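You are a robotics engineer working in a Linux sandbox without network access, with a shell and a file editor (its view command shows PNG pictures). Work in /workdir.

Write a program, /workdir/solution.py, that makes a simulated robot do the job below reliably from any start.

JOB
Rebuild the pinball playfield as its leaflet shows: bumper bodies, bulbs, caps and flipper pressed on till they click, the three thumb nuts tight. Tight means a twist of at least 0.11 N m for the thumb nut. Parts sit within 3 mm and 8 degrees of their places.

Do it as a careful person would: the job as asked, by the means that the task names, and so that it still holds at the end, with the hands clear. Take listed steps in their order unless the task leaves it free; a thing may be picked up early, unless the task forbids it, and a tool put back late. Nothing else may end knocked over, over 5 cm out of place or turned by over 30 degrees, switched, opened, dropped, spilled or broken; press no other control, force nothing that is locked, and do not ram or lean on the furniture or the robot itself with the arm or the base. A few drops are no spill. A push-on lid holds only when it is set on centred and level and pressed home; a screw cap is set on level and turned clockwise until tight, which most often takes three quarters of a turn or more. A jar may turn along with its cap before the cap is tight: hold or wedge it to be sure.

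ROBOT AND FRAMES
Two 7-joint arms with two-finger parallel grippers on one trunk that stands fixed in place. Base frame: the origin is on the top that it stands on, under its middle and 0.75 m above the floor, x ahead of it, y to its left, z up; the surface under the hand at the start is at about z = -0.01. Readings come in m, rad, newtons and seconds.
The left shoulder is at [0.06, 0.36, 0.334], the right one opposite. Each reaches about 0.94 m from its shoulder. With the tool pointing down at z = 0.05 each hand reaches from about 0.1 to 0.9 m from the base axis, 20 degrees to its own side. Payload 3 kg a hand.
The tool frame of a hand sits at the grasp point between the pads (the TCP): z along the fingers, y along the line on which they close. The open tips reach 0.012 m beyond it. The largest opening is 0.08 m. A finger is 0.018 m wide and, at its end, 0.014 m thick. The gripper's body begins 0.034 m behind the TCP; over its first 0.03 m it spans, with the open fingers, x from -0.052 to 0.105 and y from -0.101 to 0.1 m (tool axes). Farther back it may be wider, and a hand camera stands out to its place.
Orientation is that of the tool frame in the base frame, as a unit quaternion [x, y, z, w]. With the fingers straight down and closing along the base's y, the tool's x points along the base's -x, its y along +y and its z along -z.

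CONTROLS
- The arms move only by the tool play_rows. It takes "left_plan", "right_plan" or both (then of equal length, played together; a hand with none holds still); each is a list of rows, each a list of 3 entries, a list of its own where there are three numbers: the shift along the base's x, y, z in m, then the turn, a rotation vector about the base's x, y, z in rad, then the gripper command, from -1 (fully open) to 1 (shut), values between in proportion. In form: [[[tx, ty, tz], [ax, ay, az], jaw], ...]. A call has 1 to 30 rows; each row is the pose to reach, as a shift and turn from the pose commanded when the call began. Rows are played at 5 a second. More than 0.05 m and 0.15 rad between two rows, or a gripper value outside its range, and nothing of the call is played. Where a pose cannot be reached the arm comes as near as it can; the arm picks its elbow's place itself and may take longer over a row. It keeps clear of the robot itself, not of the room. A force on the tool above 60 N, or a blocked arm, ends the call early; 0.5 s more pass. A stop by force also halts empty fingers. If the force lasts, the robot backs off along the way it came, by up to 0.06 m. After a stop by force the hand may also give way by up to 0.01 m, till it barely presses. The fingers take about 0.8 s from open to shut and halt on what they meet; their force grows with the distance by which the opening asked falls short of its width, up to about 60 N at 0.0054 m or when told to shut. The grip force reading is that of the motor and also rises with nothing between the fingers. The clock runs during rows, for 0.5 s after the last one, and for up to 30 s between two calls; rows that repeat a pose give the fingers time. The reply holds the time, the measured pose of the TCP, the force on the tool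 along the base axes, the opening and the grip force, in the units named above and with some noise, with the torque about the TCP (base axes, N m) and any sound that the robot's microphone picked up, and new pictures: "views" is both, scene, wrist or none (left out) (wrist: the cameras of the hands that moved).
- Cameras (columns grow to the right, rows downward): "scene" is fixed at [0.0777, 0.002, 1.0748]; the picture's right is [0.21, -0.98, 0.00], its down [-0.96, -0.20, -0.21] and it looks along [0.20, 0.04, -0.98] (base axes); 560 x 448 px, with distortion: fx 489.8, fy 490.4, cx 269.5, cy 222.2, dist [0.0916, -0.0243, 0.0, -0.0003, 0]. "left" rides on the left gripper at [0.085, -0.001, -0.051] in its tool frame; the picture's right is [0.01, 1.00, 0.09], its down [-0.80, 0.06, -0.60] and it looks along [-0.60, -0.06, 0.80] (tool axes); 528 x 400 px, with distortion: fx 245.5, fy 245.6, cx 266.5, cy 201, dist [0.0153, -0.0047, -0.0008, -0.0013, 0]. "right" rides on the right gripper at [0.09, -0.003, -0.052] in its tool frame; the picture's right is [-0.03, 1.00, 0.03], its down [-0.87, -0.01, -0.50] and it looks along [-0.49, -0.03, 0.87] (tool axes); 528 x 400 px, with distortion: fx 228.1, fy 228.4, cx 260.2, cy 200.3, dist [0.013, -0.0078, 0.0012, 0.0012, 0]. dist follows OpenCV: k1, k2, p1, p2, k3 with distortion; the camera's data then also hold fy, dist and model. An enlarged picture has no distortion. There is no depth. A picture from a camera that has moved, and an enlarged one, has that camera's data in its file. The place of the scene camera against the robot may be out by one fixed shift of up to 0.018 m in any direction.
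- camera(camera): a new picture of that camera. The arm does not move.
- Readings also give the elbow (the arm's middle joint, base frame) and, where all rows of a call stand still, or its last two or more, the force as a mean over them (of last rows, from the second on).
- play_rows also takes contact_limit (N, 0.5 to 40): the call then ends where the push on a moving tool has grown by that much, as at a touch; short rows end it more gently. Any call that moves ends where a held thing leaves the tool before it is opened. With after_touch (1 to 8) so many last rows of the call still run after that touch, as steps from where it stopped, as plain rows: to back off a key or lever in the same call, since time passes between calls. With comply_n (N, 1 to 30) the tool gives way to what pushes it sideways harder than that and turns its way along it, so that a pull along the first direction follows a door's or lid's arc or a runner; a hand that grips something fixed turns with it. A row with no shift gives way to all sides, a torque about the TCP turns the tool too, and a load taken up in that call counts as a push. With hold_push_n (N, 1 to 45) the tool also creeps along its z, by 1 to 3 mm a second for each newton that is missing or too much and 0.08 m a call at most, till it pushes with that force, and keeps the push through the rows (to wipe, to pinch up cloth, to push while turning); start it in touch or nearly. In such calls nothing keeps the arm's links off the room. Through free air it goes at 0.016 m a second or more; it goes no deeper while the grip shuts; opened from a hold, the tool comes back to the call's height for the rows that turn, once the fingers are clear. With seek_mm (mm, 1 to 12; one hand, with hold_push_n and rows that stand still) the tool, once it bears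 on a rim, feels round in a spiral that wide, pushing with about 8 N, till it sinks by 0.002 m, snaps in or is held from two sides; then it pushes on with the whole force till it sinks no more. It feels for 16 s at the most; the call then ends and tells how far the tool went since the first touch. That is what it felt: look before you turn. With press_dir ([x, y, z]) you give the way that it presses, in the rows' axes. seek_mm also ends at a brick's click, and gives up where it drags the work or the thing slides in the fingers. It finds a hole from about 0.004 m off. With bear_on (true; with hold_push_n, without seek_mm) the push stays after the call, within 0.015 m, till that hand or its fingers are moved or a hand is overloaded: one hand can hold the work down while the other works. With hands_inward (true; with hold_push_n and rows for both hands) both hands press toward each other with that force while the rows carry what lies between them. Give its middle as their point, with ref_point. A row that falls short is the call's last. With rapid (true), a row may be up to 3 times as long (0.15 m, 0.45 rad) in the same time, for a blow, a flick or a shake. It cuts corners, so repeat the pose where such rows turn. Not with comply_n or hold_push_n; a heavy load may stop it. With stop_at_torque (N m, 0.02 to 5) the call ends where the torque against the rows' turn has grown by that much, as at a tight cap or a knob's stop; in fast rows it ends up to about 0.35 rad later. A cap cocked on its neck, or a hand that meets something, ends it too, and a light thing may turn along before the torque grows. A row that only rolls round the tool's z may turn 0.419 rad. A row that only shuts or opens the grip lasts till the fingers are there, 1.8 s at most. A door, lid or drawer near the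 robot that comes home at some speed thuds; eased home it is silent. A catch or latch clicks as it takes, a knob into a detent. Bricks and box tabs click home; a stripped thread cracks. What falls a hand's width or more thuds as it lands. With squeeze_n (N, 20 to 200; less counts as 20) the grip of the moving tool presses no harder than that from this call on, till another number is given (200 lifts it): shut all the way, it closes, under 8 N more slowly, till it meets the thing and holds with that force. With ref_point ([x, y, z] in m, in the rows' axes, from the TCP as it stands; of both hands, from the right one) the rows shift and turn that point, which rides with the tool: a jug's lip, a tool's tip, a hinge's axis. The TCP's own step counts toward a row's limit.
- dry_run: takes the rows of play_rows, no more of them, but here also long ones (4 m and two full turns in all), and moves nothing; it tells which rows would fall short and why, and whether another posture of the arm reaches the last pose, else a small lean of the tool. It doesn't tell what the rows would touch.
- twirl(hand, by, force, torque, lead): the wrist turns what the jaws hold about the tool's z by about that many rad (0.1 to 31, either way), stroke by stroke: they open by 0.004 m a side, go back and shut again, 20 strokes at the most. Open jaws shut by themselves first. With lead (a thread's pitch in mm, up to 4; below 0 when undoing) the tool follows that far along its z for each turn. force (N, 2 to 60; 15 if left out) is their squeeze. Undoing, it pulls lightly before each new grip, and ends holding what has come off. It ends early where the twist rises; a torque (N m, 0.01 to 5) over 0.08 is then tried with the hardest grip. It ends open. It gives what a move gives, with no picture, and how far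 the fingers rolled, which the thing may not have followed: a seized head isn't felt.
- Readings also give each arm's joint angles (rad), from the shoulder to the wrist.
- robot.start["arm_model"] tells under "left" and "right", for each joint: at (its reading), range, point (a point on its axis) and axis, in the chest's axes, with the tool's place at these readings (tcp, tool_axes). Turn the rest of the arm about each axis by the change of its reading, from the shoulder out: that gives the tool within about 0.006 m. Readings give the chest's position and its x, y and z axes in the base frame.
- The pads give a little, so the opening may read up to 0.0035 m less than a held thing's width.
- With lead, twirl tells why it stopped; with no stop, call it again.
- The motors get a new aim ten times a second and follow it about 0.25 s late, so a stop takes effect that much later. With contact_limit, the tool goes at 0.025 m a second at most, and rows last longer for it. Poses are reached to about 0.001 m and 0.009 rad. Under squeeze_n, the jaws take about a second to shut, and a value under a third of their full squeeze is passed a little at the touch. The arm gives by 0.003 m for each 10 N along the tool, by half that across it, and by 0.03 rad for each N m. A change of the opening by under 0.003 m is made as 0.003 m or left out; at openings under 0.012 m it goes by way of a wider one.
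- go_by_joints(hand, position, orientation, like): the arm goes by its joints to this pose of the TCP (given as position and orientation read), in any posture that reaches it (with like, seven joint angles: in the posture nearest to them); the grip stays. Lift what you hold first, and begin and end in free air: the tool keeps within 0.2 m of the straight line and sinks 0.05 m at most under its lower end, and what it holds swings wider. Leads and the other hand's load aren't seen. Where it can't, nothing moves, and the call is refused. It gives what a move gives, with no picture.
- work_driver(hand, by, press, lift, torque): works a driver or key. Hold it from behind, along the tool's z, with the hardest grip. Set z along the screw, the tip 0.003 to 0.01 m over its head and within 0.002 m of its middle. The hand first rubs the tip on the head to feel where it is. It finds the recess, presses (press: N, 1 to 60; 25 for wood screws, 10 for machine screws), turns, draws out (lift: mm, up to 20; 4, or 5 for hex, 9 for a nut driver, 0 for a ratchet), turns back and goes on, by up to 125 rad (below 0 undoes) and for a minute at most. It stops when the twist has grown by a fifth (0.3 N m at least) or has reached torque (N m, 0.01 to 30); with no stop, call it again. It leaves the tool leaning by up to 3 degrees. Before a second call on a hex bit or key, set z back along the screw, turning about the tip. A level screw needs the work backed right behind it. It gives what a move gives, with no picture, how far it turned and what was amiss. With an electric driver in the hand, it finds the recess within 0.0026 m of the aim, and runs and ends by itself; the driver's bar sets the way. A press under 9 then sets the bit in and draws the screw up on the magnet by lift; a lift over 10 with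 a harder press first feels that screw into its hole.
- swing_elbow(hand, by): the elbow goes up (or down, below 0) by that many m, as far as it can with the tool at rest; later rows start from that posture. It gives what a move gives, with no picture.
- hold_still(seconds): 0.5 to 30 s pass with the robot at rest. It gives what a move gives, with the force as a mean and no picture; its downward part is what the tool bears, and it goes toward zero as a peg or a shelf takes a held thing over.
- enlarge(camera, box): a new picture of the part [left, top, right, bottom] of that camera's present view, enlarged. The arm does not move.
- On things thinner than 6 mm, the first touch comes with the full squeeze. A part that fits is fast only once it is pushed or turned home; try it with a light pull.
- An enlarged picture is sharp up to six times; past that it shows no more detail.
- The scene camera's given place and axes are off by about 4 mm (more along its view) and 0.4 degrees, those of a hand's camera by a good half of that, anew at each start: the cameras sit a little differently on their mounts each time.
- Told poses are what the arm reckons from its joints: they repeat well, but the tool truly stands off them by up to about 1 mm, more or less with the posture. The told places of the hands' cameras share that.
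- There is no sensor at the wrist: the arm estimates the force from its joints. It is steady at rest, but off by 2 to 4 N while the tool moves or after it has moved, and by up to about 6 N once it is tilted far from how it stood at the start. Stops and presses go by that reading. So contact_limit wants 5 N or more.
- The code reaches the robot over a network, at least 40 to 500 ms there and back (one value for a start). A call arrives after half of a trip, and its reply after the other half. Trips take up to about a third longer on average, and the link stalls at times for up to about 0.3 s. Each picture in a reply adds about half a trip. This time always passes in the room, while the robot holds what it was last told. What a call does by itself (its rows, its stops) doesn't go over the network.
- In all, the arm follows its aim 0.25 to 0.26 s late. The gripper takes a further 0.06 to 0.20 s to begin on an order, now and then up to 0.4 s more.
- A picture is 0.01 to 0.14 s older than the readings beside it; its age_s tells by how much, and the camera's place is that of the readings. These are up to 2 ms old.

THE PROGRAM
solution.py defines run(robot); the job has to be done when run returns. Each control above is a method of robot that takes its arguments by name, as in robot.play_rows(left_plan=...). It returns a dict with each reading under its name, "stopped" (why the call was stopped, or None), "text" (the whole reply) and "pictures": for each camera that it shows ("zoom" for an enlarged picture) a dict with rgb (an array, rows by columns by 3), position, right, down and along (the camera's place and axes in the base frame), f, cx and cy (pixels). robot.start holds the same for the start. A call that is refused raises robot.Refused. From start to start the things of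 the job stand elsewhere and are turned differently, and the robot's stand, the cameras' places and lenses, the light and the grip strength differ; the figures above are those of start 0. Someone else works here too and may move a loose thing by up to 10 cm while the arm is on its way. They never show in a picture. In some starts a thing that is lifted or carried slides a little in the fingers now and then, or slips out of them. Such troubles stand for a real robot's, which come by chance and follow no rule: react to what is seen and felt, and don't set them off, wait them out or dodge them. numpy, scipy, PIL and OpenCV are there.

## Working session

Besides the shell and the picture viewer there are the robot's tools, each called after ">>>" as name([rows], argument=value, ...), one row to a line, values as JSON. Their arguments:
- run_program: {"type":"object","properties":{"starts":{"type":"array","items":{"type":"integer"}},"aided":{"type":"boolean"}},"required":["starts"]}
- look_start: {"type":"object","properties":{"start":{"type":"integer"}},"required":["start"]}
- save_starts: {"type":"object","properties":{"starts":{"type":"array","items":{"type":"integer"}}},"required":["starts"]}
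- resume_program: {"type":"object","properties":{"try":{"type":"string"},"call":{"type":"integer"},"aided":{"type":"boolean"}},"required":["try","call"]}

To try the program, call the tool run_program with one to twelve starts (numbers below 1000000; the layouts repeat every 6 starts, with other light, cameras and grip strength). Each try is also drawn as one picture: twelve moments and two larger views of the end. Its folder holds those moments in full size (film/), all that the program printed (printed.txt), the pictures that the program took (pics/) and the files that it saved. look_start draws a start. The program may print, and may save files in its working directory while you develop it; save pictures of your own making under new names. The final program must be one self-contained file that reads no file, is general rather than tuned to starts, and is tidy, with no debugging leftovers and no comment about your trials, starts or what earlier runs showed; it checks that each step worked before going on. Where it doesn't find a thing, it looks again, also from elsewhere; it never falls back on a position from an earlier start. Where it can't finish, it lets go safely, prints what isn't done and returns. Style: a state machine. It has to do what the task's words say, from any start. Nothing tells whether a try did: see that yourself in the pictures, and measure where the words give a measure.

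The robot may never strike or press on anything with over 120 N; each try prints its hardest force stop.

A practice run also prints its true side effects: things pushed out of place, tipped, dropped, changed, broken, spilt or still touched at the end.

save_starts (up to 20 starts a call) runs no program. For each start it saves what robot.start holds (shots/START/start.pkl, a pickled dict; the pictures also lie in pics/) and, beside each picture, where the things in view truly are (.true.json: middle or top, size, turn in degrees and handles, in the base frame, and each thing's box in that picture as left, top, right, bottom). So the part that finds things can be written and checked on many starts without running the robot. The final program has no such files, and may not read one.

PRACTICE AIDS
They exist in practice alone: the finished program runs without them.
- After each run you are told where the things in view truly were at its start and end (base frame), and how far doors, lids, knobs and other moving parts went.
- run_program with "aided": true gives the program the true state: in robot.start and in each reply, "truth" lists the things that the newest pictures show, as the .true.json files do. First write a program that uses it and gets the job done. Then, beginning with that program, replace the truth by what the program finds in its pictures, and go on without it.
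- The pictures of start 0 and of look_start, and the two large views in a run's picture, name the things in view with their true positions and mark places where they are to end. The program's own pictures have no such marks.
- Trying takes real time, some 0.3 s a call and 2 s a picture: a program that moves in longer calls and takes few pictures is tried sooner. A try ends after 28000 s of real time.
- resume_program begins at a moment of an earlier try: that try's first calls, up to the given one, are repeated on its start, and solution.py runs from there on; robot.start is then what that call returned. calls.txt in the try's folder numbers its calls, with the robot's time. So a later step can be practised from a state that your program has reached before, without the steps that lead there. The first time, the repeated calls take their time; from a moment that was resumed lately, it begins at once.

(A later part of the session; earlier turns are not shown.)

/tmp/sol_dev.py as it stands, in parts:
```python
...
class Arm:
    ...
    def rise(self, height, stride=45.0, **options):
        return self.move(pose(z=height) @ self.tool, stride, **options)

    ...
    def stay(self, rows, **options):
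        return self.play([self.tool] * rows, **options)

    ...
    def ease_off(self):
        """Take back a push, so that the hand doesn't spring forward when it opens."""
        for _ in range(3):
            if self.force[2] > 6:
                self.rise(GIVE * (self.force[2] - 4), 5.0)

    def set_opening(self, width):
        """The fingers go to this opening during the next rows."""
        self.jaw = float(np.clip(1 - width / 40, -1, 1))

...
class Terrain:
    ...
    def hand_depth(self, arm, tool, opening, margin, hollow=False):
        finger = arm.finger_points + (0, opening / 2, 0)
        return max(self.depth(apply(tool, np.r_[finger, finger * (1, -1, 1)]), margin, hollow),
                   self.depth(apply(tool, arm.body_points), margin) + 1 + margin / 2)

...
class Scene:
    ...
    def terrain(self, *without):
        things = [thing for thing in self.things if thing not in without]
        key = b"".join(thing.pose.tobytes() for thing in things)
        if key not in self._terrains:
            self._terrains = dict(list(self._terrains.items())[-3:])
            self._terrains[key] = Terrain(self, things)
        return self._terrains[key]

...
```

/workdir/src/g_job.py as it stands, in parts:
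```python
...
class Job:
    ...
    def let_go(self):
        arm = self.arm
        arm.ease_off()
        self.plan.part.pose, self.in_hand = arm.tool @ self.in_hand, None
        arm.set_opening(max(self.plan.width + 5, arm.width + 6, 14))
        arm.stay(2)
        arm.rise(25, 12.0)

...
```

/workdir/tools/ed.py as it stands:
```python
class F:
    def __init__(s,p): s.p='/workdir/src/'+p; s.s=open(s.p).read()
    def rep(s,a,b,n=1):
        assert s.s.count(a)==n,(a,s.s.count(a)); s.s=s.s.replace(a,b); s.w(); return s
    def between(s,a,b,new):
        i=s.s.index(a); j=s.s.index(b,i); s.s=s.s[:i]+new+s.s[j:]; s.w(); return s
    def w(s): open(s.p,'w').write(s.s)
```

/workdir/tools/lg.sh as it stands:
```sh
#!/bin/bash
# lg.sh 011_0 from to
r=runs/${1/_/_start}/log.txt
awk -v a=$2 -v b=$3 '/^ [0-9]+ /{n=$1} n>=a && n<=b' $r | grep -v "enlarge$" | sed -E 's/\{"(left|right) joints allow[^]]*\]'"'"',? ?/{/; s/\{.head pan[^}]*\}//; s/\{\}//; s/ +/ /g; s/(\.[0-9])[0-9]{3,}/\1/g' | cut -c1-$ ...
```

```bash
cd /workdir && tools/lg.sh 025_32 0 95 210 | grep -v "dry right" | sed -n '14,140p'
```

```text
 18 t231.3 play_ l (2, [0.0, 0.0, 0.0]) {'squeeze_n': 200} P [190.9, 357.1, 19.5] F [1.9, -0.3, 0.8] w 29.8 
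 19 t232.8 play_ l (4, [0.0, 0.0, 18.0]) {'contact_limit': 40} P [191.1, 357.1, 37.8] F [1.6, 0.1, 0.6] w 29.8 
 20 t233.8 play_ l (1, [0.0, 0.0, 0.0]) P [191.1, 357.1, 37.8] F [1.5, 0.0, 0.4] w 29.8 
== carry yellow skirt at (17, 52) (after call 20)
 21 t238.9 play_ l (21, [218.3, -303.2, 118.2]) P [408.8, 53.9, 155.8] F [-0.2, 0.2, -1.7] w 29.8 
 fit#2 skirt 0.95 [ 16.37 0.24 -13.67 65.02 -38.07 -52.67] d [ 1.47 0.21 -0.26 -0.2 -1.88 0.27]
 held True [-0.54 0.23 -0.71 0.12 -7.42 -0.24]
== change_grip yellow skirt at (17, 52) (after call 22)
== carry yellow skirt at (17, 52) (after call 22)
 23 t243.1 play_ l (7, [-119.9, 65.8, 3.7]) P [289.2, 120.1, 159.0] F [1.2, -0.9, -2.4] w 29.8 
 fit#3 skirt 0.92 [ 16.49 0.56 -13.42 64.8 -38.28 -52.79] d [ 0.02 0.34 0.28 0.08 -0.37 -0.26]
 held True [-0.02 0.34 -0.28 -0.08 -0.37 0.26]
== set_down yellow skirt at (17, 52) (after call 24)
 25 t246.2 play_ l (7, [-0.6, -0.0, -82.1]) P [289.1, 119.8, 77.5] F [0.5, -0.4, -1.9] w 29.8 
== sink_in yellow skirt at (17, 52) (after call 25)
 26 t247.7 play_ l (4, [0.0, 0.0, -7.6]) {'contact_limit': 8} P [288.9, 119.4, 69.5] F [0.0, -1.2, -2.5] w 29.8 
 27 t249.9 play_ l (7, [0.0, 0.0, -6.6]) {'contact_limit': 8} P [288.7, 119.4, 64.7] F [-0.9, 0.2, 3.1] w 29.8 
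 28 t252.2 play_ l (8, [0.0, 0.0, 0.0]) {'hold_push_n': 12, 'press_dir': [-0.0, 0.0, -1.0]} P [288.3, 119.0, 63.7] F [-1.9, -1.6, 10.1] w 29.8 
 off [ 0.77 -0.21 -1.29 -0.33 0.31 0.55]
 29 t253.2 play_ l (1, [0.0, 0.0, 1.8]) P [288.4, 119.1, 63.8] F [-0.7, 0.6, 4.2] w 29.8 
 30 t254.9 play_ l (2, [0.0, 0.0, 0.0]) P [288.3, 118.8, 63.7] F [-1.4, -0.1, -1.0] w 36.8 
 31 t256.3 play_ l (3, [0.0, 0.0, 25.0]) P [288.5, 120.0, 87.1] F [-1.4, -0.4, -0.6] w 36.8 
== choose yellow skirt at (17, 52) (after call 31)
== find_lost_part yellow skirt at (17, 52) (after call 31)
 32 dry every row is in reach
 33 t259.5 play_ l (11, [-22.9, -25.7, 164.9]) P [266.1, 93.7, 252.6] F [0.9, -1.7, -0.8] w 79.7 
 fit#4 skirt 0.89 [290.16 120.58 40.17 -79.48 0.07 0.52] d [-0.12 -0.17 0.07 0.17 -0.5 0.03]
 36 dry every row is in reach
 37 t263.6 play_ l (10, [24.0, -21.5, -40.6]) P [290.1, 72.4, 212.4] F [-1.6, -0.5, 0.4] w 79.7 
 fit#5 skirt 0.91 [290.53 120.78 39.96 -79.45 -0.01 0.07] d [ 0.42 0.23 -0.14 0.01 -0.07 0.07]
 39 dry every row is in reach
 40 t268.5 play_ l (15, [32.1, 44.0, 3.5]) P [322.0, 116.1, 215.5] F [-0.2, -1.9, 0.0] w 79.7 
 fit#6 skirt 0.91 [289.29 120.81 39.32 -79.44 -0.13 -0.38] d [ 0.28 0.31 1.33 -0.2 0.42 0.01]
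 fit#7 skirt 0.89 [290.49 120.87 40.96 -79.44 -0.16 -0.13] d [ 1.17 0.06 1.65 0.02 -0.25 0. ]
 fit#8 skirt 0.89 [290.54 120.86 40.52 -79.45 -0.06 -0.01] d [ 0.03 -0.03 -0.44 0.12 -0.1 -0.01]
 fit#9 skirt 0.91 [289.94 120.81 40.22 -79.34 -0.29 -0.28] d [-0.55 0.08 0.35 -0.34 0.37 0.11]
 fit#10 skirt 0.90 [290.51 120.87 40.96 -79.43 -0.17 -0.04] d [ 0.54 0.04 0.75 0.16 -0.21 -0.09]
 fit#11 skirt 0.89 [290.54 120.86 40.53 -79.44 -0.06 0.04] d [ 0.03 -0.02 -0.44 0.12 -0.06 -0.01]
 fit#12 skirt 0.91 [289.94 120.81 40.21 -79.34 -0.29 -0.29] d [-0.33 0.13 -0.25 2.93 -2.32 1.16]
 fit#13 skirt 0.90 [290.51 120.87 40.96 -79.43 -0.17 -0.04] d [ 0.54 0.04 0.75 0.17 -0.22 -0.09]
 fit#14 skirt 0.89 [290.54 120.86 40.53 -79.44 -0.06 0.04] d [ 0.03 -0.02 -0.44 0.12 -0.06 -0.01]
 fit#15 skirt 0.90 [290.26 120.83 40.68 -79.39 -0.25 -0.09] d [-0.24 -0.03 -0.28 -0.09 0.03 0.04]
== choose yellow skirt at (17, 52) (after call 41)
 42 t280.0 play_ l (27, [118.3, 421.4, 144.5]) P [439.8, 537.9, 360.2] F [0.3, -0.1, 0.4] w 79.7 
 43 dry every row is in reach
 plan 5.1 right MOUNT [290.48 120.77 61. 10.56 0. -0. ] [411.25 56.52 61. 10.48 -0. 0. ] cpu 3.9
== approach yellow skirt at (17, 52) (after call 43)
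 44 t285.6 play_ r (22, [-150.0, 658.3, -213.7]) P [290.9, 121.3, 145.7] F [0.2, 0.2, 2.2] w 45.0 
 fit#16 skirt 0.90 [290.67 121.46 39.98 -79.41 -0.1 -0.18] d [ 0.28 -0.37 -0.1 -0.13 0.16 0.03]
 46 t288.1 play_ r (6, [-0.2, 0.2, -69.5]) P [290.1, 121.4, 76.5] F [-0.5, -0.4, 0.1] w 45.0 
 fit#17 skirt 0.85 [290.87 121.52 40.24 -79.38 -0.06 -0.09] d [ 0.49 -0.31 0.15 -0.08 0.08 0.06]
 48 t289.6 play_ r (1, [0.8, 0.2, -7.1]) P [291.7, 121.2, 69.9] F [-1.1, -0.9, 0.2] w 45.0 
== grip yellow skirt at (17, 52) (after call 48)
 49 t290.8 play_ r (2, [-0.8, 0.4, -8.7]) {'contact_limit': 9} P [290.7, 121.7, 61.0] F [-0.8, 0.3, 0.8] w 45.0 
 50 t292.6 play_ r (2, [0.0, 0.0, 0.0]) {'squeeze_n': 200} P [290.7, 121.7, 60.8] F [-0.8, 0.4, 0.9] w 29.0 
 51 t294.2 play_ r (4, [0.0, 0.0, 18.0]) {'contact_limit': 40} P [290.8, 121.0, 78.8] F [-0.3, -1.4, 0.6] w 29.0 
 52 t295.1 play_ r (1, [0.0, 0.0, 0.0]) P [290.7, 121.1, 78.7] F [-0.4, -1.5, 0.7] w 29.0 
== carry yellow skirt at (17, 52) (after call 52)
 53 t297.5 play_ r (8, [120.4, -64.6, 76.4]) P [411.5, 56.6, 155.2] F [-0.6, 0.9, 0.8] w 29.0 
 fit#18 skirt 0.89 [ -0.39 -0.23 -20.42 -89.82 -0.19 -0.17] d [-0.54 -0.21 0.14 -0.24 0.21 0.23]
 held True [ 0.5 -0.2 -0.11 0.22 0.18 -0.1 ]
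== align yellow skirt at (17, 52) (after call 54)
 55 t299.7 play_ r (3, [0.0, 0.1, -24.3]) P [411.3, 57.5, 130.9] F [0.9, 0.7, 0.2] w 29.0 
 56 t301.3 play_ r (4, [0.2, -0.8, -12.0]) {'contact_limit': 8} P [411.5, 56.3, 119.2] F [-0.7, -0.6, -1.3] w 29.0 
 fit#19 skirt 0.90 [ -0.37 -0.2 -20.61 -89.97 -0.04 -0.18] d [-0.53 -0.19 -0.05 -0.08 0.21 0.07]
 held True [ 0.02 0.01 0.16 -0.14 0.03 0.03]
 fit#20 playfield 0.81 [354.41 64.56 40.07 -79.51 -0.06 -0.02] d [ 0.03 0.45 -0.01 -0.06 0.01 0.01]
 59 t304.1 play_ r (3, [0.1, 0.9, -4.2]) P [411.6, 57.4, 115.1] F [-0.7, -1.5, 0.0] w 29.0 
 60 t305.2 play_ r (2, [-0.0, -0.2, -2.1]) P [411.6, 57.2, 112.6] F [-0.2, -0.4, -0.3] w 29.0 
 off [ 0.11 -0.08 51.93 -0.37 -0.09 -0.28]
== insert yellow skirt at (17, 52) (after call 60)
== sink_in yellow skirt at (17, 52) (after call 60)
 61 t309.8 play_ r (19, [0.0, 0.0, -46.9]) {'contact_limit': 8} P [411.8, 57.2, 65.8] F [0.7, -0.7, 1.4] w 29.0 
 62 t312.1 play_ r (8, [0.0, 0.0, -7.1]) {'contact_limit': 8} P [411.9, 57.6, 60.8] F [-1.7, -1.9, 7.4] w 29.0 
 63 t314.5 play_ r (8, [0.0, 0.0, 0.0]) {'hold_push_n': 12, 'press_dir': [-0.0, -0.0, -1.0]} P [411.8, 57.9, 60.8] F [-0.5, -3.7, 15.8] w 29.0 
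 off [-0.62 0.43 0.12 -0.14 -0.01 0.19]
 64 t315.4 play_ r (1, [0.0, 0.0, 3.5]) P [411.4, 57.4, 60.9] F [-0.1, -1.7, 5.3] w 29.0 
 65 t316.8 play_ r (2, [0.0, 0.0, 0.0]) P [411.4, 57.5, 59.7] F [-0.2, -0.4, 0.7] w 37.0 
 66 t318.1 play_ r (3, [0.0, 0.0, 25.0]) P [411.2, 57.3, 84.4] F [-1.7, 0.9, 1.2] w 37.0 
== verify yellow skirt at (17, 52) (after call 66)
 fit#21 skirt 0.92 [411.7 57.15 40.27 -79.72 -0.07 -0.22] d [ 0.44 0.19 0.2 -0.04 0.19 -0.21]
 seated [-0.11 0.44 0.2 -0.21 -0.01 -0.2 ]
== choose chrome ring at (-75, 42) (after call 67)
 68 dry every row is in reach
 plan 2.7 right MOUNT [ 534.77 -114.19 70.96 10.53 -0. -0. ] [383.38 149.49 80.4 10.48 -0. 0. ] cpu 0.2
== approach chrome ring at (-75, 42) (after call 68)
 69 t321.7 play_ r (9, [123.6, -171.5, 62.1]) P [535.1, -114.3, 146.4] F [-1.2, -1.3, 0.8] w 71.8 
 fit#22 ring 0.82 [ 534.2 -113.41 56.82 -79.47 0. -0.08] d [-0.51 -0.35 -0.04 -0.01 0.08 -0. ]
 71 t324.0 play_ r (5, [-0.9, 0.9, -58.4]) P [534.0, -113.3, 87.8] F [1.5, 0.8, 3.0] w 71.8 
 fit#23 ring 0.88 [ 534.28 -113.32 56.88 -79.47 -0.07 -0.03] d [-0.42 -0.29 0.02 -0.07 0.02 -0. ]
 73 t325.6 play_ r (1, [0.3, -0.0, -6.8]) P [534.0, -113.6, 81.4] F [0.3, 0.6, 1.0] w 71.8 
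== grip chrome ring at (-75, 42) (after call 73)
 74 t326.9 play_ r (3, [0.3, 0.3, -10.4]) {'contact_limit': 9} P [534.6, -113.0, 70.8] F [0.1, -1.0, 1.0] w 71.8 
 75 t329.0 play_ r (2, [0.0, 0.0, 0.0]) {'squeeze_n': 200} P [534.6, -113.0, 71.0] F [0.2, -0.7, 1.1] w 57.4 
 76 t330.5 play_ r (4, [0.0, 0.0, 18.0]) {'contact_limit': 40} P [534.5, -113.2, 88.4] F [0.3, -0.1, 0.0] w 57.4 
 77 t332.3 play_ r (5, [0.0, 0.0, 44.1]) P [534.3, -113.0, 132.5] F [1.0, -1.4, 0.5] w 57.4 
== carry chrome ring at (-75, 42) (after call 77)
 78 t335.3 play_ r (11, [-150.6, 262.6, 70.3]) P [383.4, 149.3, 203.4] F [0.1, -0.5, -0.3] w 57.4 
 fit#24 ring 0.86 [ -0.19 0.14 -14.51 -90.26 0.09 -0.6 ] d [ 0.18 0.15 -0.39 0.01 0.23 -0.12]
 held True [-0.18 0.15 0.39 -0.01 0.23 0.12]
== align chrome ring at (-75, 42) (after call 79)
 80 t338.2 play_ r (6, [0.0, 0.1, -70.1]) P [383.6, 149.3, 133.3] F [-1.2, -0.7, 0.4] w 57.4 
 81 t339.6 play_ r (3, [-0.2, 0.1, -12.0]) {'contact_limit': 8} P [383.6, 150.1, 121.0] F [-0.9, -0.7, 0.9] w 57.4 
 fit#25 ring 0.86 [ -0.12 0.07 -14.52 -90.2 0.21 -0.4 ] d [-4.93 0.26 -0.52 0.14 5.77 -0.05]
 held True [-0. -0.02 -0.09 -0.11 -0.16 -0.06]
 fit#26 playfield 0.84 [354.34 64.33 40.25 -79.49 -0.03 -0.02] d [-0.04 0.21 0.16 -0.03 0.02 0.02]
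 84 t342.3 play_ r (2, [-0.1, -0.4, -3.7]) P [384.0, 148.8, 117.8] F [-1.0, 0.3, 0.5] w 57.4 
 85 t343.5 play_ r (2, [-0.5, 0.9, -2.5]) P [383.7, 150.1, 115.3] F [-2.2, -0.5, 0.8] w 57.4 
 off [-0.35 0.37 34.48 -0.27 0.17 0.27]
== insert chrome ring at (-75, 42) (after call 85)
== sink_in chrome ring at (-75, 42) (after call 85)
 86 t346.6 play_ r (12, [0.0, 0.0, -29.5]) {'contact_limit': 8} P [383.3, 150.1, 85.5] F [0.1, -0.2, -2.0] w 57.4 
 87 t349.0 play_ r (7, [0.0, 0.0, -6.7]) {'contact_limit': 8} P [383.2, 150.4, 81.6] F [-0.4, -0.1, 0.9] w 57.4 STOP stopped in row 7 (right hand): contact
 88 t351.4 play_ r (8, [0.0, 0.0, 0.0]) {'hold_push_n': 12, 'press_dir': [-0.0, -0.0, -1.0]} P [384.0, 150.5, 81.7] F [-0.4, -1.7, 10.2] w 57.4 
 off [-0.65 0.74 0.88 -0.04 -0.05 0.25]
 89 t352.3 play_ r (1, [0.0, 0.0, 1.9]) P [384.4, 150.6, 81.7] F [-0.9, -3.4, 8.4] w 57.4 
 90 t353.3 play_ r (1, [0.0, 0.0, 1.3]) P [384.2, 150.6, 81.7] F [1.8, -0.2, 4.0] w 57.4 
 91 t355.0 play_ r (2, [0.0, 0.0, 0.0]) P [384.3, 150.6, 81.5] F [0.3, -0.3, 0.4] w 63.4 
 92 t356.4 play_ r (3, [0.0, 0.0, 25.0]) P [383.3, 150.4, 104.7] F [-0.7, -1.2, -0.6] w 63.4 
== verify chrome ring at (-75, 42) (after call 92)
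 fit#27 ring 0.18 [384.67 152.01 67.71 -79.49 -3.64 -2.9 ] d [ 0.14 0.63 1.38 -3.55 -0.65 -0. ]
 seated [-2. 1.75 1.3 -0. -3.61 -2.87]
!! verify: the ring is not in its seat
== recover chrome ring at (-75, 42) (after call 93)
 94 t359.2 play_ r (6, [0.0, 0.0, 41.8]) P [383.4, 150.4, 147.0] F [-1.0, -0.9, 0.1] w 63.4 
== look_again chrome ring at (-75, 42) (after call 94)
 95 dry every row is in reach
```

View /workdir/runs/025_start32/film.png

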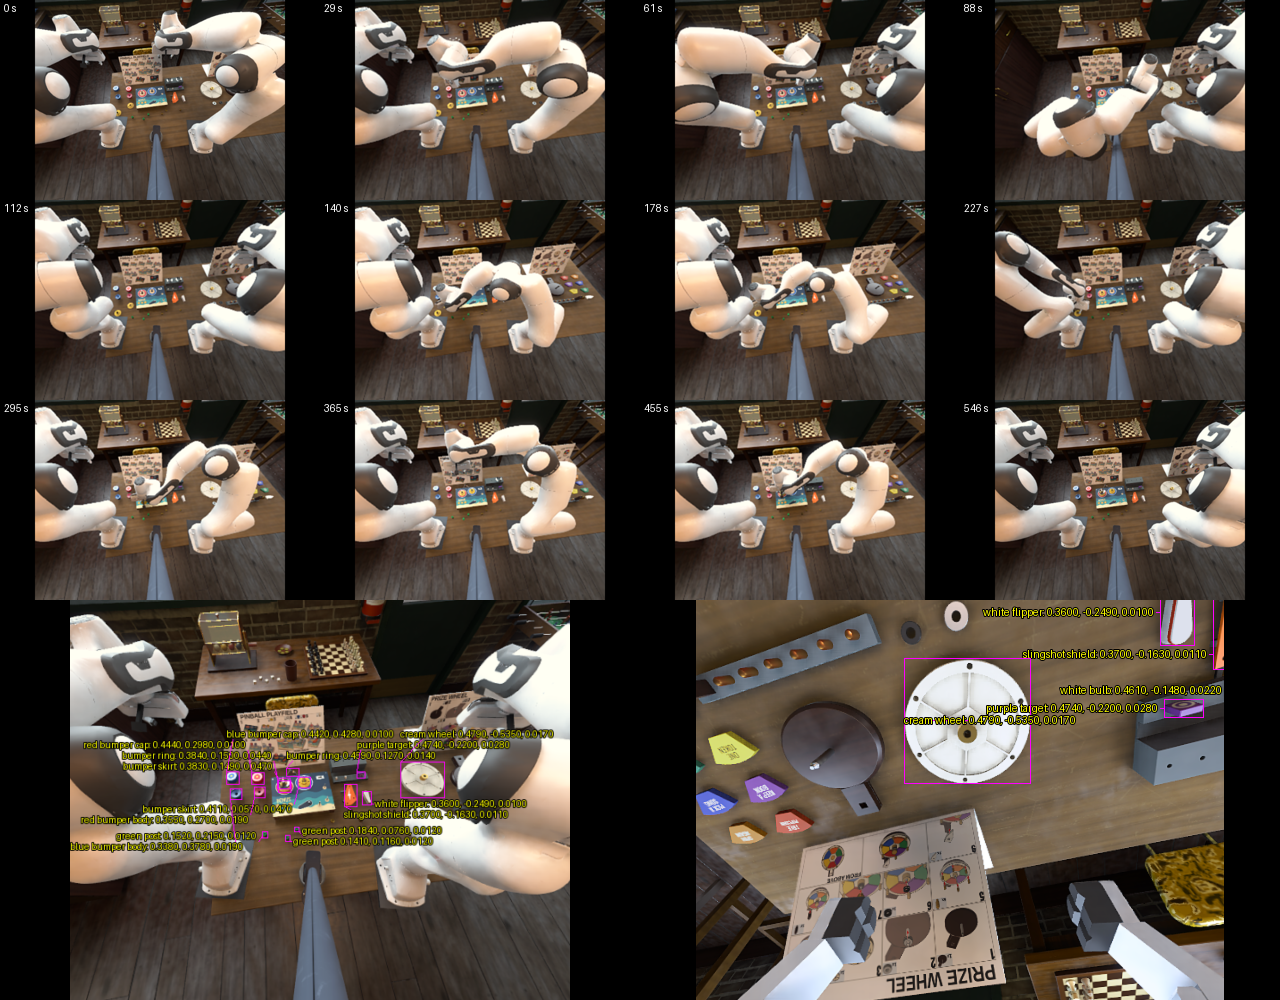

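```bash
cd /workdir && ls runs/025_start32/ runs/025_start32/pics | head -80 | tr '\n' ' '; echo; sed -n 1,40p tools/rv.py; grep -n "" runs/025_start32/calls.txt | sed -n '215,232p' | cut -c1-200; grep -A3 -E "^ (88|89|90|91|92|94) " runs/025_start32/log.txt | cut -c1-400 | head -30
```

```text
runs/025_start32/: calls.txt dbg.pkl film film.png log.txt pics printed.txt solution.py  runs/025_start32/pics: 158_zoom.json 158_zoom.png 172_zoom.json 172_zoom.png 175_zoom.json 175_zoom.png 182_zoom.json 182_zoom.png 185_zoom.json 185_zoom.png 196_zoom.json 196_zoom.png 197_zoom.json 197_zoom.png 200_zoom.json 200_zoom.png 203_zoom.json 203_zoom.png 208_zoom.json 208_zoom.png 210_zoom.json 210_zoom.png 218_zoom.json 218_zoom.png 221_zoom.json 221_zoom.png 222_zoom.json 222_zoom.png 232_zoom.json 232_zoom.png 235_zoom.json 235_zoom.png 237_zoom.json 237_zoom.png 245_zoom.json 245_zoom.png 248_zoom.json 248_zoom.png 249_zoom.json 249_zoom.png 260_zoom.json 260_zoom.png 266_zoom.json 266_zoom.png 267_zoom.json 267_zoom.png 268_zoom.json 268_zoom.png 270_zoom.json 270_zoom.png 271_zoom.json 271_zoom.png 272_zoom.json 272_zoom.png 273_zoom.json 273_zoom.png 274_zoom.json 274_zoom.png 275_zoom.json 275_zoom.png 276_zoom.json 276_zoom.png 277_zoom.json 277_zoom.png 278_zoom.json 278_zoom.png 279_zoom.json 279_zoom.png 280_zoom.json 
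from dev import *
import os
class Run:
    def __init__(s,name):
        s.d=glob.glob(f'/workdir/runs/{name}')[0]; D=pickle.load(open(s.d+'/dbg.pkl','rb')); s.fits,s.snaps=D['fits'],D['snaps']; s.meta=D.get('pics')
        ns=[int(l.split()[0]) for l in open(s.d+'/log.txt') if l.strip().endswith('enlarge')]
        fs=sorted(glob.glob(s.d+'/pics/*_zoom.png'),key=lambda f:int(os.path.basename(f).split('_')[0]))
        if len(fs)>len(ns): fs=fs[-len(ns):]
        s.file=dict(zip(ns,fs)); s._sh={}
    def pic(s,n):
        f=s.file[n]; p=dict(s.meta[n]) if s.meta else json.load(open(f[:-3]+'json')); p['rgb']=cv2.imread(f)[...,::-1].copy(); p['n']=n; return p
    def views(s,i): return [View(s.pic(n),c) for n,c in s.fits[i]['views']]
    def shape(s,name,S):
        if (name,S) not in s._sh:
            s._sh[name,S]=FINGER if name=='finger' else Shape(*playfield(),S) if name=='playfield' else Shape(TRAY,(),S) if name=='tray' else Shape(LEAFLET,(),S) if name=='leaflet' else Shape(KINDS[name].solids,KINDS[name].marks,S)
        return s._sh[name,S]
    def blockers(s,i): f=s.fits[i]; return [(s.shape(n,f['scale']),T) for n,T in f['blockers']]
    def show(s,i,T=None,raw=False,j=-1):
        f=s.fits[i]; v=s.views(i)[j]
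        im=v.rgb.copy() if raw else draw(v,[(s.shape(f['name'],f['scale']),f['pose'] if T is None else T)],s.blockers(i))
        cv2.putText(im,f"{s.d.split('/')[-1]} #{i} {f['name']} {f['state']} {f['support']:.2f}",(4,14),0,.45,(255,255,255),2); cv2.putText(im,f"{s.d.split('/')[-1]} #{i} {f['name']} {f['state']} {f['support']:.2f}",(4,14),0,.45,(0,0,0),1)
        return im
def grid(ims,cols=3,k=1.0,out='/tmp/v.png'):
    ims=[cv2.resize(im,(int(528*k),int(400*k)),interpolation=cv2.INTER_AREA) for im in ims]
    while len(ims)%cols: ims.append(0*ims[0])
    cv2.imwrite(out,np.vstack([np.hstack(ims[i:i+cols]) for i in range(0,len(ims),cols)])[...,::-1])
if __name__=='__main__':
    # rv.py RUN items... (12 = fit, 12r = raw, c12 = call picture) [RUN items...] [k=0.7] [cols=3]
    ims=[];o=dict(k=1,cols=3)
    for a in sys.argv[1:]:
        if '=' in a: o[a.split('=')[0]]=float(a.split('=')[1])
        elif '_' in a: R=Run(a.replace('_','_start'))
        elif a[0]=='c': ims.append(R.pic(int(a[1:]))['rgb'])
        else: ims.append(R.show(int(a.rstrip('rf')),raw=a.endswith('r'),j=0 if 'f' in a else -1))
    grid(ims,min(len(ims),int(o['cols'])),o['k'])
215:215 342.3 s play_rows
216:216 343.5 s play_rows
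217:217 346.6 s play_rows
218:218 349.0 s play_rows
219:219 351.4 s play_rows
220:220 352.3 s play_rows
221:221 353.3 s play_rows
222:222 355.0 s play_rows
223:223 356.4 s play_rows
224:224 356.6 s enlarge
225:225 359.2 s play_rows
226:226 359.5 s dry_run
227:227 361.8 s play_rows
228:228 362.1 s dry_run
229:229 363.6 s play_rows
230:230 363.9 s enlarge
231:231 364.3 s enlarge
232:232 365.4 s enlarge
 88 t351.4 play_ r (8, [0.0, 0.0, 0.0]) {'hold_push_n': 12, 'press_dir': [-0.0, -0.0, -1.0]} P [384.0, 150.5, 81.7] F [-0.4, -1.7, 10.2] w 57.4 {'head pan, tilt': '[0.052, 1.1]'} 
   off [-0.65  0.74  0.88 -0.04 -0.05  0.25]
 89 t352.3 play_ r (1, [0.0, 0.0, 1.9])  P [384.4, 150.6, 81.7] F [-0.9, -3.4, 8.4] w 57.4 {'head pan, tilt': '[0.052, 1.1]'} 
 90 t353.3 play_ r (1, [0.0, 0.0, 1.3])  P [384.2, 150.6, 81.7] F [1.8, -0.2, 4.0] w 57.4 {'head pan, tilt': '[0.052, 1.1]'} 
 91 t355.0 play_ r (2, [0.0, 0.0, 0.0])  P [384.3, 150.6, 81.5] F [0.3, -0.3, 0.4] w 63.4 {'head pan, tilt': '[0.052, 1.1]'} 
 92 t356.4 play_ r (3, [0.0, 0.0, 25.0])  P [383.3, 150.4, 104.7] F [-0.7, -1.2, -0.6] w 63.4 {'head pan, tilt': '[0.052, 1.1]'} 
== verify chrome ring at (-75, 42) (after call 92)
 93 enlarge
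    fit#27 ring 0.18 [384.67 152.01  67.71 -79.49  -3.64  -2.9 ] d [ 0.14  0.63  1.38 -3.55 -0.65 -0.  ]
--
 94 t359.2 play_ r (6, [0.0, 0.0, 41.8])  P [383.4, 150.4, 147.0] F [-1.0, -0.9, 0.1] w 63.4 {'head pan, tilt': '[0.052, 1.1]'} 
== look_again chrome ring at (-75, 42) (after call 94)
 95 dry every row is in reach
 96 t361.8 play_ r (6, [63.8, 13.8, 112.7])  P [446.3, 163.8, 259.3] F [-1.4, -2.3, -0.6] w 80.0 {'head pan, tilt': '[0.052, 1.1]'} 
```

```bash
cd /workdir && python3 tools/rv.py 025_32 c82 c83 c93 c99 c100 c101 k=0.8; ls runs/025_start32/film
```

```text
00_0s.png
01_29s.png
02_61s.png
03_88s.png
04_112s.png
05_140s.png
06_178s.png
07_227s.png
08_295s.png
09_365s.png
10_455s.png
11_546s.png
```

View /tmp/v.png

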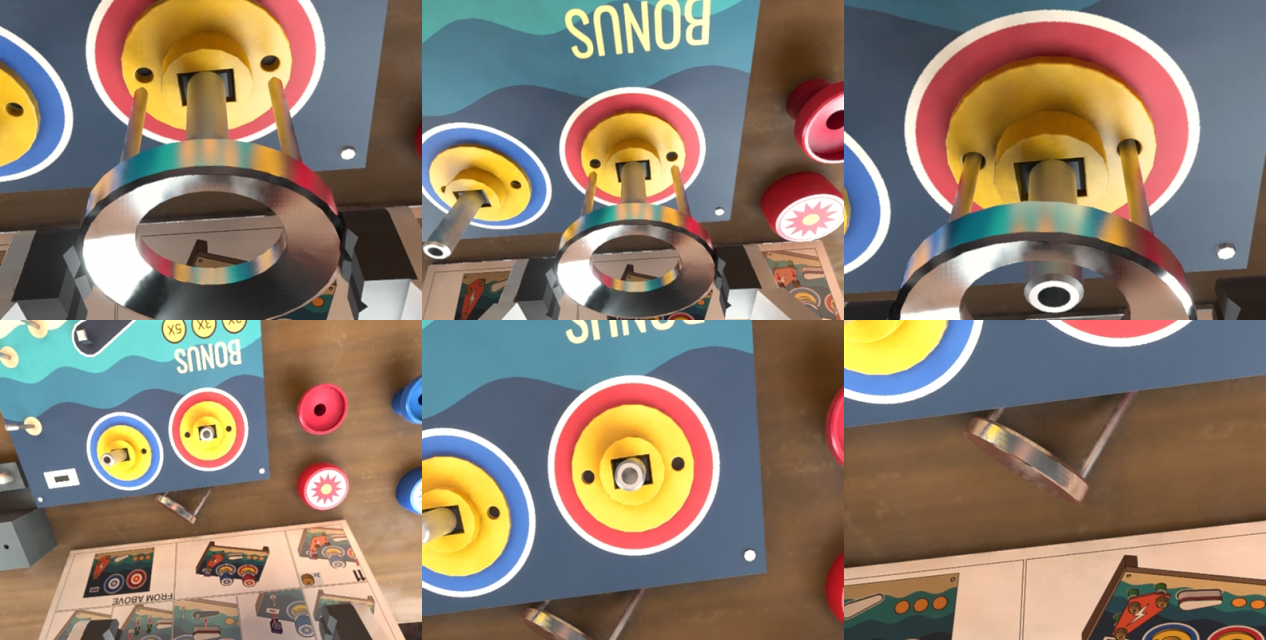

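```bash
cd /workdir && tools/lg.sh 025_32 140 172 210 | grep -v "dry " | sed -n '1,60p' | tail -32; python3 tools/rv.py 025_32 27 $(grep -A2 "== verify chrome" runs/025_start32/log.txt | grep -o "fit#[0-9]*" | tail -1 | cut -c5-) cols=2 k=1.2
```

```text
 fit#89 ring 0.86 [ 551.52 -205.74 56.77 -79.47 -0.12 -0.12] d [-0.61 0.14 -0.1 -0.14 0.1 -0. ]
 151 t425.1 play_ r (1, [-0.4, -0.4, -6.2]) P [551.2, -206.1, 81.4] F [-1.8, -1.7, 1.1] w 72.0 
== grip chrome ring at (-75, 42) (after call 151)
 152 t426.4 play_ r (3, [0.3, 0.4, -10.5]) {'contact_limit': 9} P [551.2, -205.7, 71.7] F [-0.9, -0.6, 0.9] w 72.0 
 153 t428.3 play_ r (2, [0.0, 0.0, 0.0]) {'squeeze_n': 200} P [551.6, -206.0, 70.7] F [-1.8, -0.7, 0.5] w 57.6 
 154 t429.8 play_ r (4, [0.0, 0.0, 18.0]) {'contact_limit': 40} P [551.7, -205.6, 88.9] F [-0.8, 0.0, -0.8] w 57.6 
 155 t431.6 play_ r (5, [0.0, 0.0, 44.1]) P [551.3, -205.8, 133.1] F [-1.1, -1.3, 0.3] w 57.6 
== carry chrome ring at (-75, 42) (after call 155)
 156 t434.9 play_ r (13, [-167.9, 355.2, 69.5]) P [383.6, 149.8, 202.9] F [-0.4, -1.8, -1.7] w 57.6 
 fit#90 ring 0.85 [ 0.85 0.07 -13.96 -89.93 -0.34 -0.38] d [ 0.79 0.07 -0.02 0. 0.23 -0.02]
 held True [-0.79 0.07 0.02 -0. 0.23 0.02]
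== align chrome ring at (-75, 42) (after call 157)
 158 t437.9 play_ r (6, [-1.1, -0.6, -70.1]) P [382.5, 148.6, 132.3] F [0.0, -1.3, 0.5] w 57.6 
 159 t439.3 play_ r (3, [-0.0, 0.6, -11.5]) {'contact_limit': 8} P [382.7, 149.6, 121.3] F [-0.6, -1.2, 0.3] w 57.6 
 fit#91 ring 0.85 [ 0.63 0.03 -13.73 -89.94 -0.29 -0.38] d [-0.98 0.2 0.2 0.06 0.23 -0.03]
 held True [ 0.21 -0.03 -0.21 -0.06 0. 0.01]
 fit#92 playfield 0.86 [354.14 64.4 40.18 -79.48 -0.03 -0.03] d [-0.24 0.28 0.09 -0.04 0.02 0.04]
 162 t442.2 play_ r (3, [-0.3, -0.0, -4.7]) P [382.4, 149.5, 116.0] F [0.2, -1.6, -0.8] w 57.6 
 163 t443.1 play_ r (1, [0.0, 0.1, -1.4]) P [382.3, 149.6, 114.7] F [-2.6, -2.0, -0.4] w 57.6 
 off [-0.05 -0.08 34.63 -0.01 0.16 0.14]
== insert chrome ring at (-75, 42) (after call 163)
== sink_in chrome ring at (-75, 42) (after call 163)
 164 t446.3 play_ r (12, [0.0, 0.0, -29.6]) {'contact_limit': 8} P [382.3, 149.7, 85.7] F [0.4, -0.3, -0.2] w 57.6 
 165 t449.0 play_ r (8, [0.0, 0.0, -7.6]) {'contact_limit': 8} P [382.7, 149.7, 80.9] F [-1.1, -1.6, 0.7] w 57.6 STOP stopped in row 8 (right hand): contact
 166 t451.3 play_ r (8, [0.0, 0.0, 0.0]) {'hold_push_n': 12, 'press_dir': [-0.0, -0.0, -1.0]} P [382.9, 150.4, 81.0] F [-0.9, -0.9, 12.0] w 57.6 
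 off [-0.7 0.64 0.93 -0.01 -0.06 0.01]
 167 t452.3 play_ r (1, [0.0, 0.0, 2.4]) P [382.6, 150.3, 81.0] F [1.8, -1.1, 8.3] w 57.6 
 168 t453.2 play_ r (1, [0.0, 0.0, 1.3]) P [382.6, 149.5, 80.8] F [0.1, -0.9, 4.4] w 57.6 
 169 t454.6 play_ r (2, [0.0, 0.0, 0.0]) P [382.7, 149.3, 79.6] F [1.4, -0.8, 2.3] w 63.7 
 170 t455.9 play_ r (3, [0.0, 0.0, 25.0]) P [382.4, 149.2, 103.8] F [0.4, -1.0, 0.3] w 63.7 
== verify chrome ring at (-75, 42) (after call 170)
 fit#93 ring 0.87 [384.23 149.87 67.29 -79.48 -0.09 -1.47] d [ 0.57 -0.05 0.96 -0.32 1.41 0. ]
```

View /tmp/v.png

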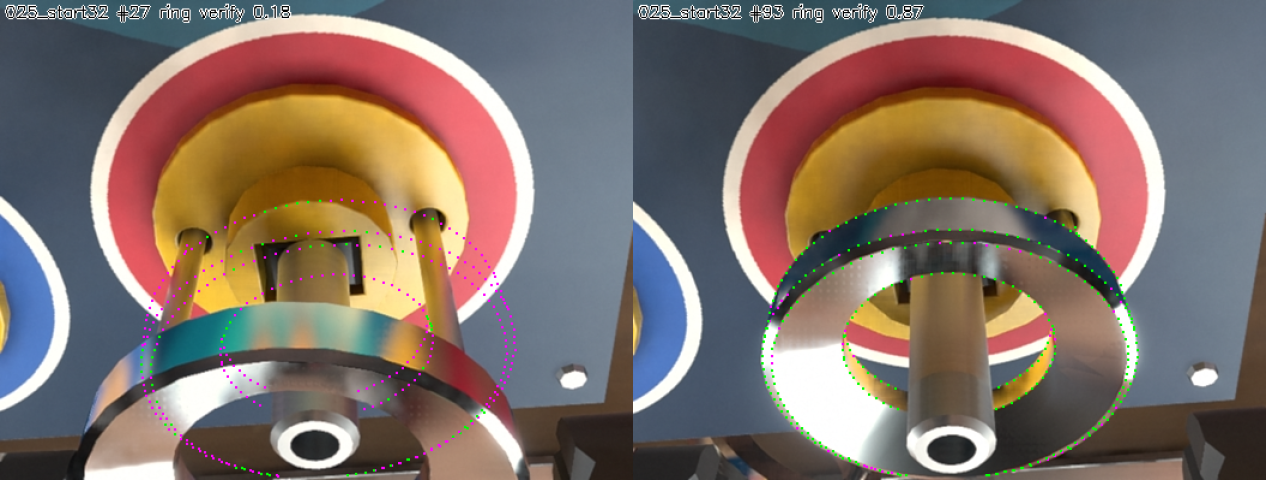

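```bash
cd /workdir && cat > tools/e_.py <<'EOF'
from ed import *
F('g_job.py').between('    def let_go(self):','    # Mounting it','''    def let_go(self):
        """Open wide where there is room: a part with play in its seat may cling to a pad."""
        arm, plan = self.arm, self.plan
        arm.ease_off()
        plan.part.pose, self.in_hand = arm.tool @ self.in_hand, None
        narrow = max(plan.width + 5, arm.width + 6, 14)
        has_room = self.scene.terrain(plan.part).hand_depth(arm, arm.tool, narrow + 10, 3) <= 0
        arm.set_opening(narrow + 10 * has_room)
        arm.stay(2)
        arm.rise(25, 12.0)

''')
EOF
python3 tools/e_.py; grep -n -A16 "def let_go" src/g_job.py; python3 tools/build.py; time python3 tools/rand.py 0 12
```

```text
536:    def let_go(self):
537-        """Open wide where there is room: a part with play in its seat may cling to a pad."""
538-        arm, plan = self.arm, self.plan
539-        arm.ease_off()
540-        plan.part.pose, self.in_hand = arm.tool @ self.in_hand, None
541-        narrow = max(plan.width + 5, arm.width + 6, 14)
542-        has_room = self.scene.terrain(plan.part).hand_depth(arm, arm.tool, narrow + 10, 3) <= 0
543-        arm.set_opening(narrow + 10 * has_room)
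544-        arm.stay(2)
545-        arm.rise(25, 12.0)
546-
547-    # Mounting it
548-
549-    def offset(self):
550-        """Where the held part is from its seat."""
551-        return (self.arm.tool @ self.in_hand - self.goal)[:3, 3]
552-
1973 lines
0
1 shield:l15/p-0>-0/DRAG/1s[309. -31.]
2 shield:l21/p49>45/1s
3
4 shield:l15/p-0>-0/DRAG/1s[293. -91.]
5
6
7 nut:r18/p-25>-25/SET DOWN/3s
8
9
10 nut:l22/p30>30/SET DOWN/2s
11 shield:l15/p-0>-0/DRAG/1s[ 216. -107.] nut:l26/p22>22/SET DOWN/2s
real	3m13.624s
user	3m9.026s
sys	0m0.891s
```

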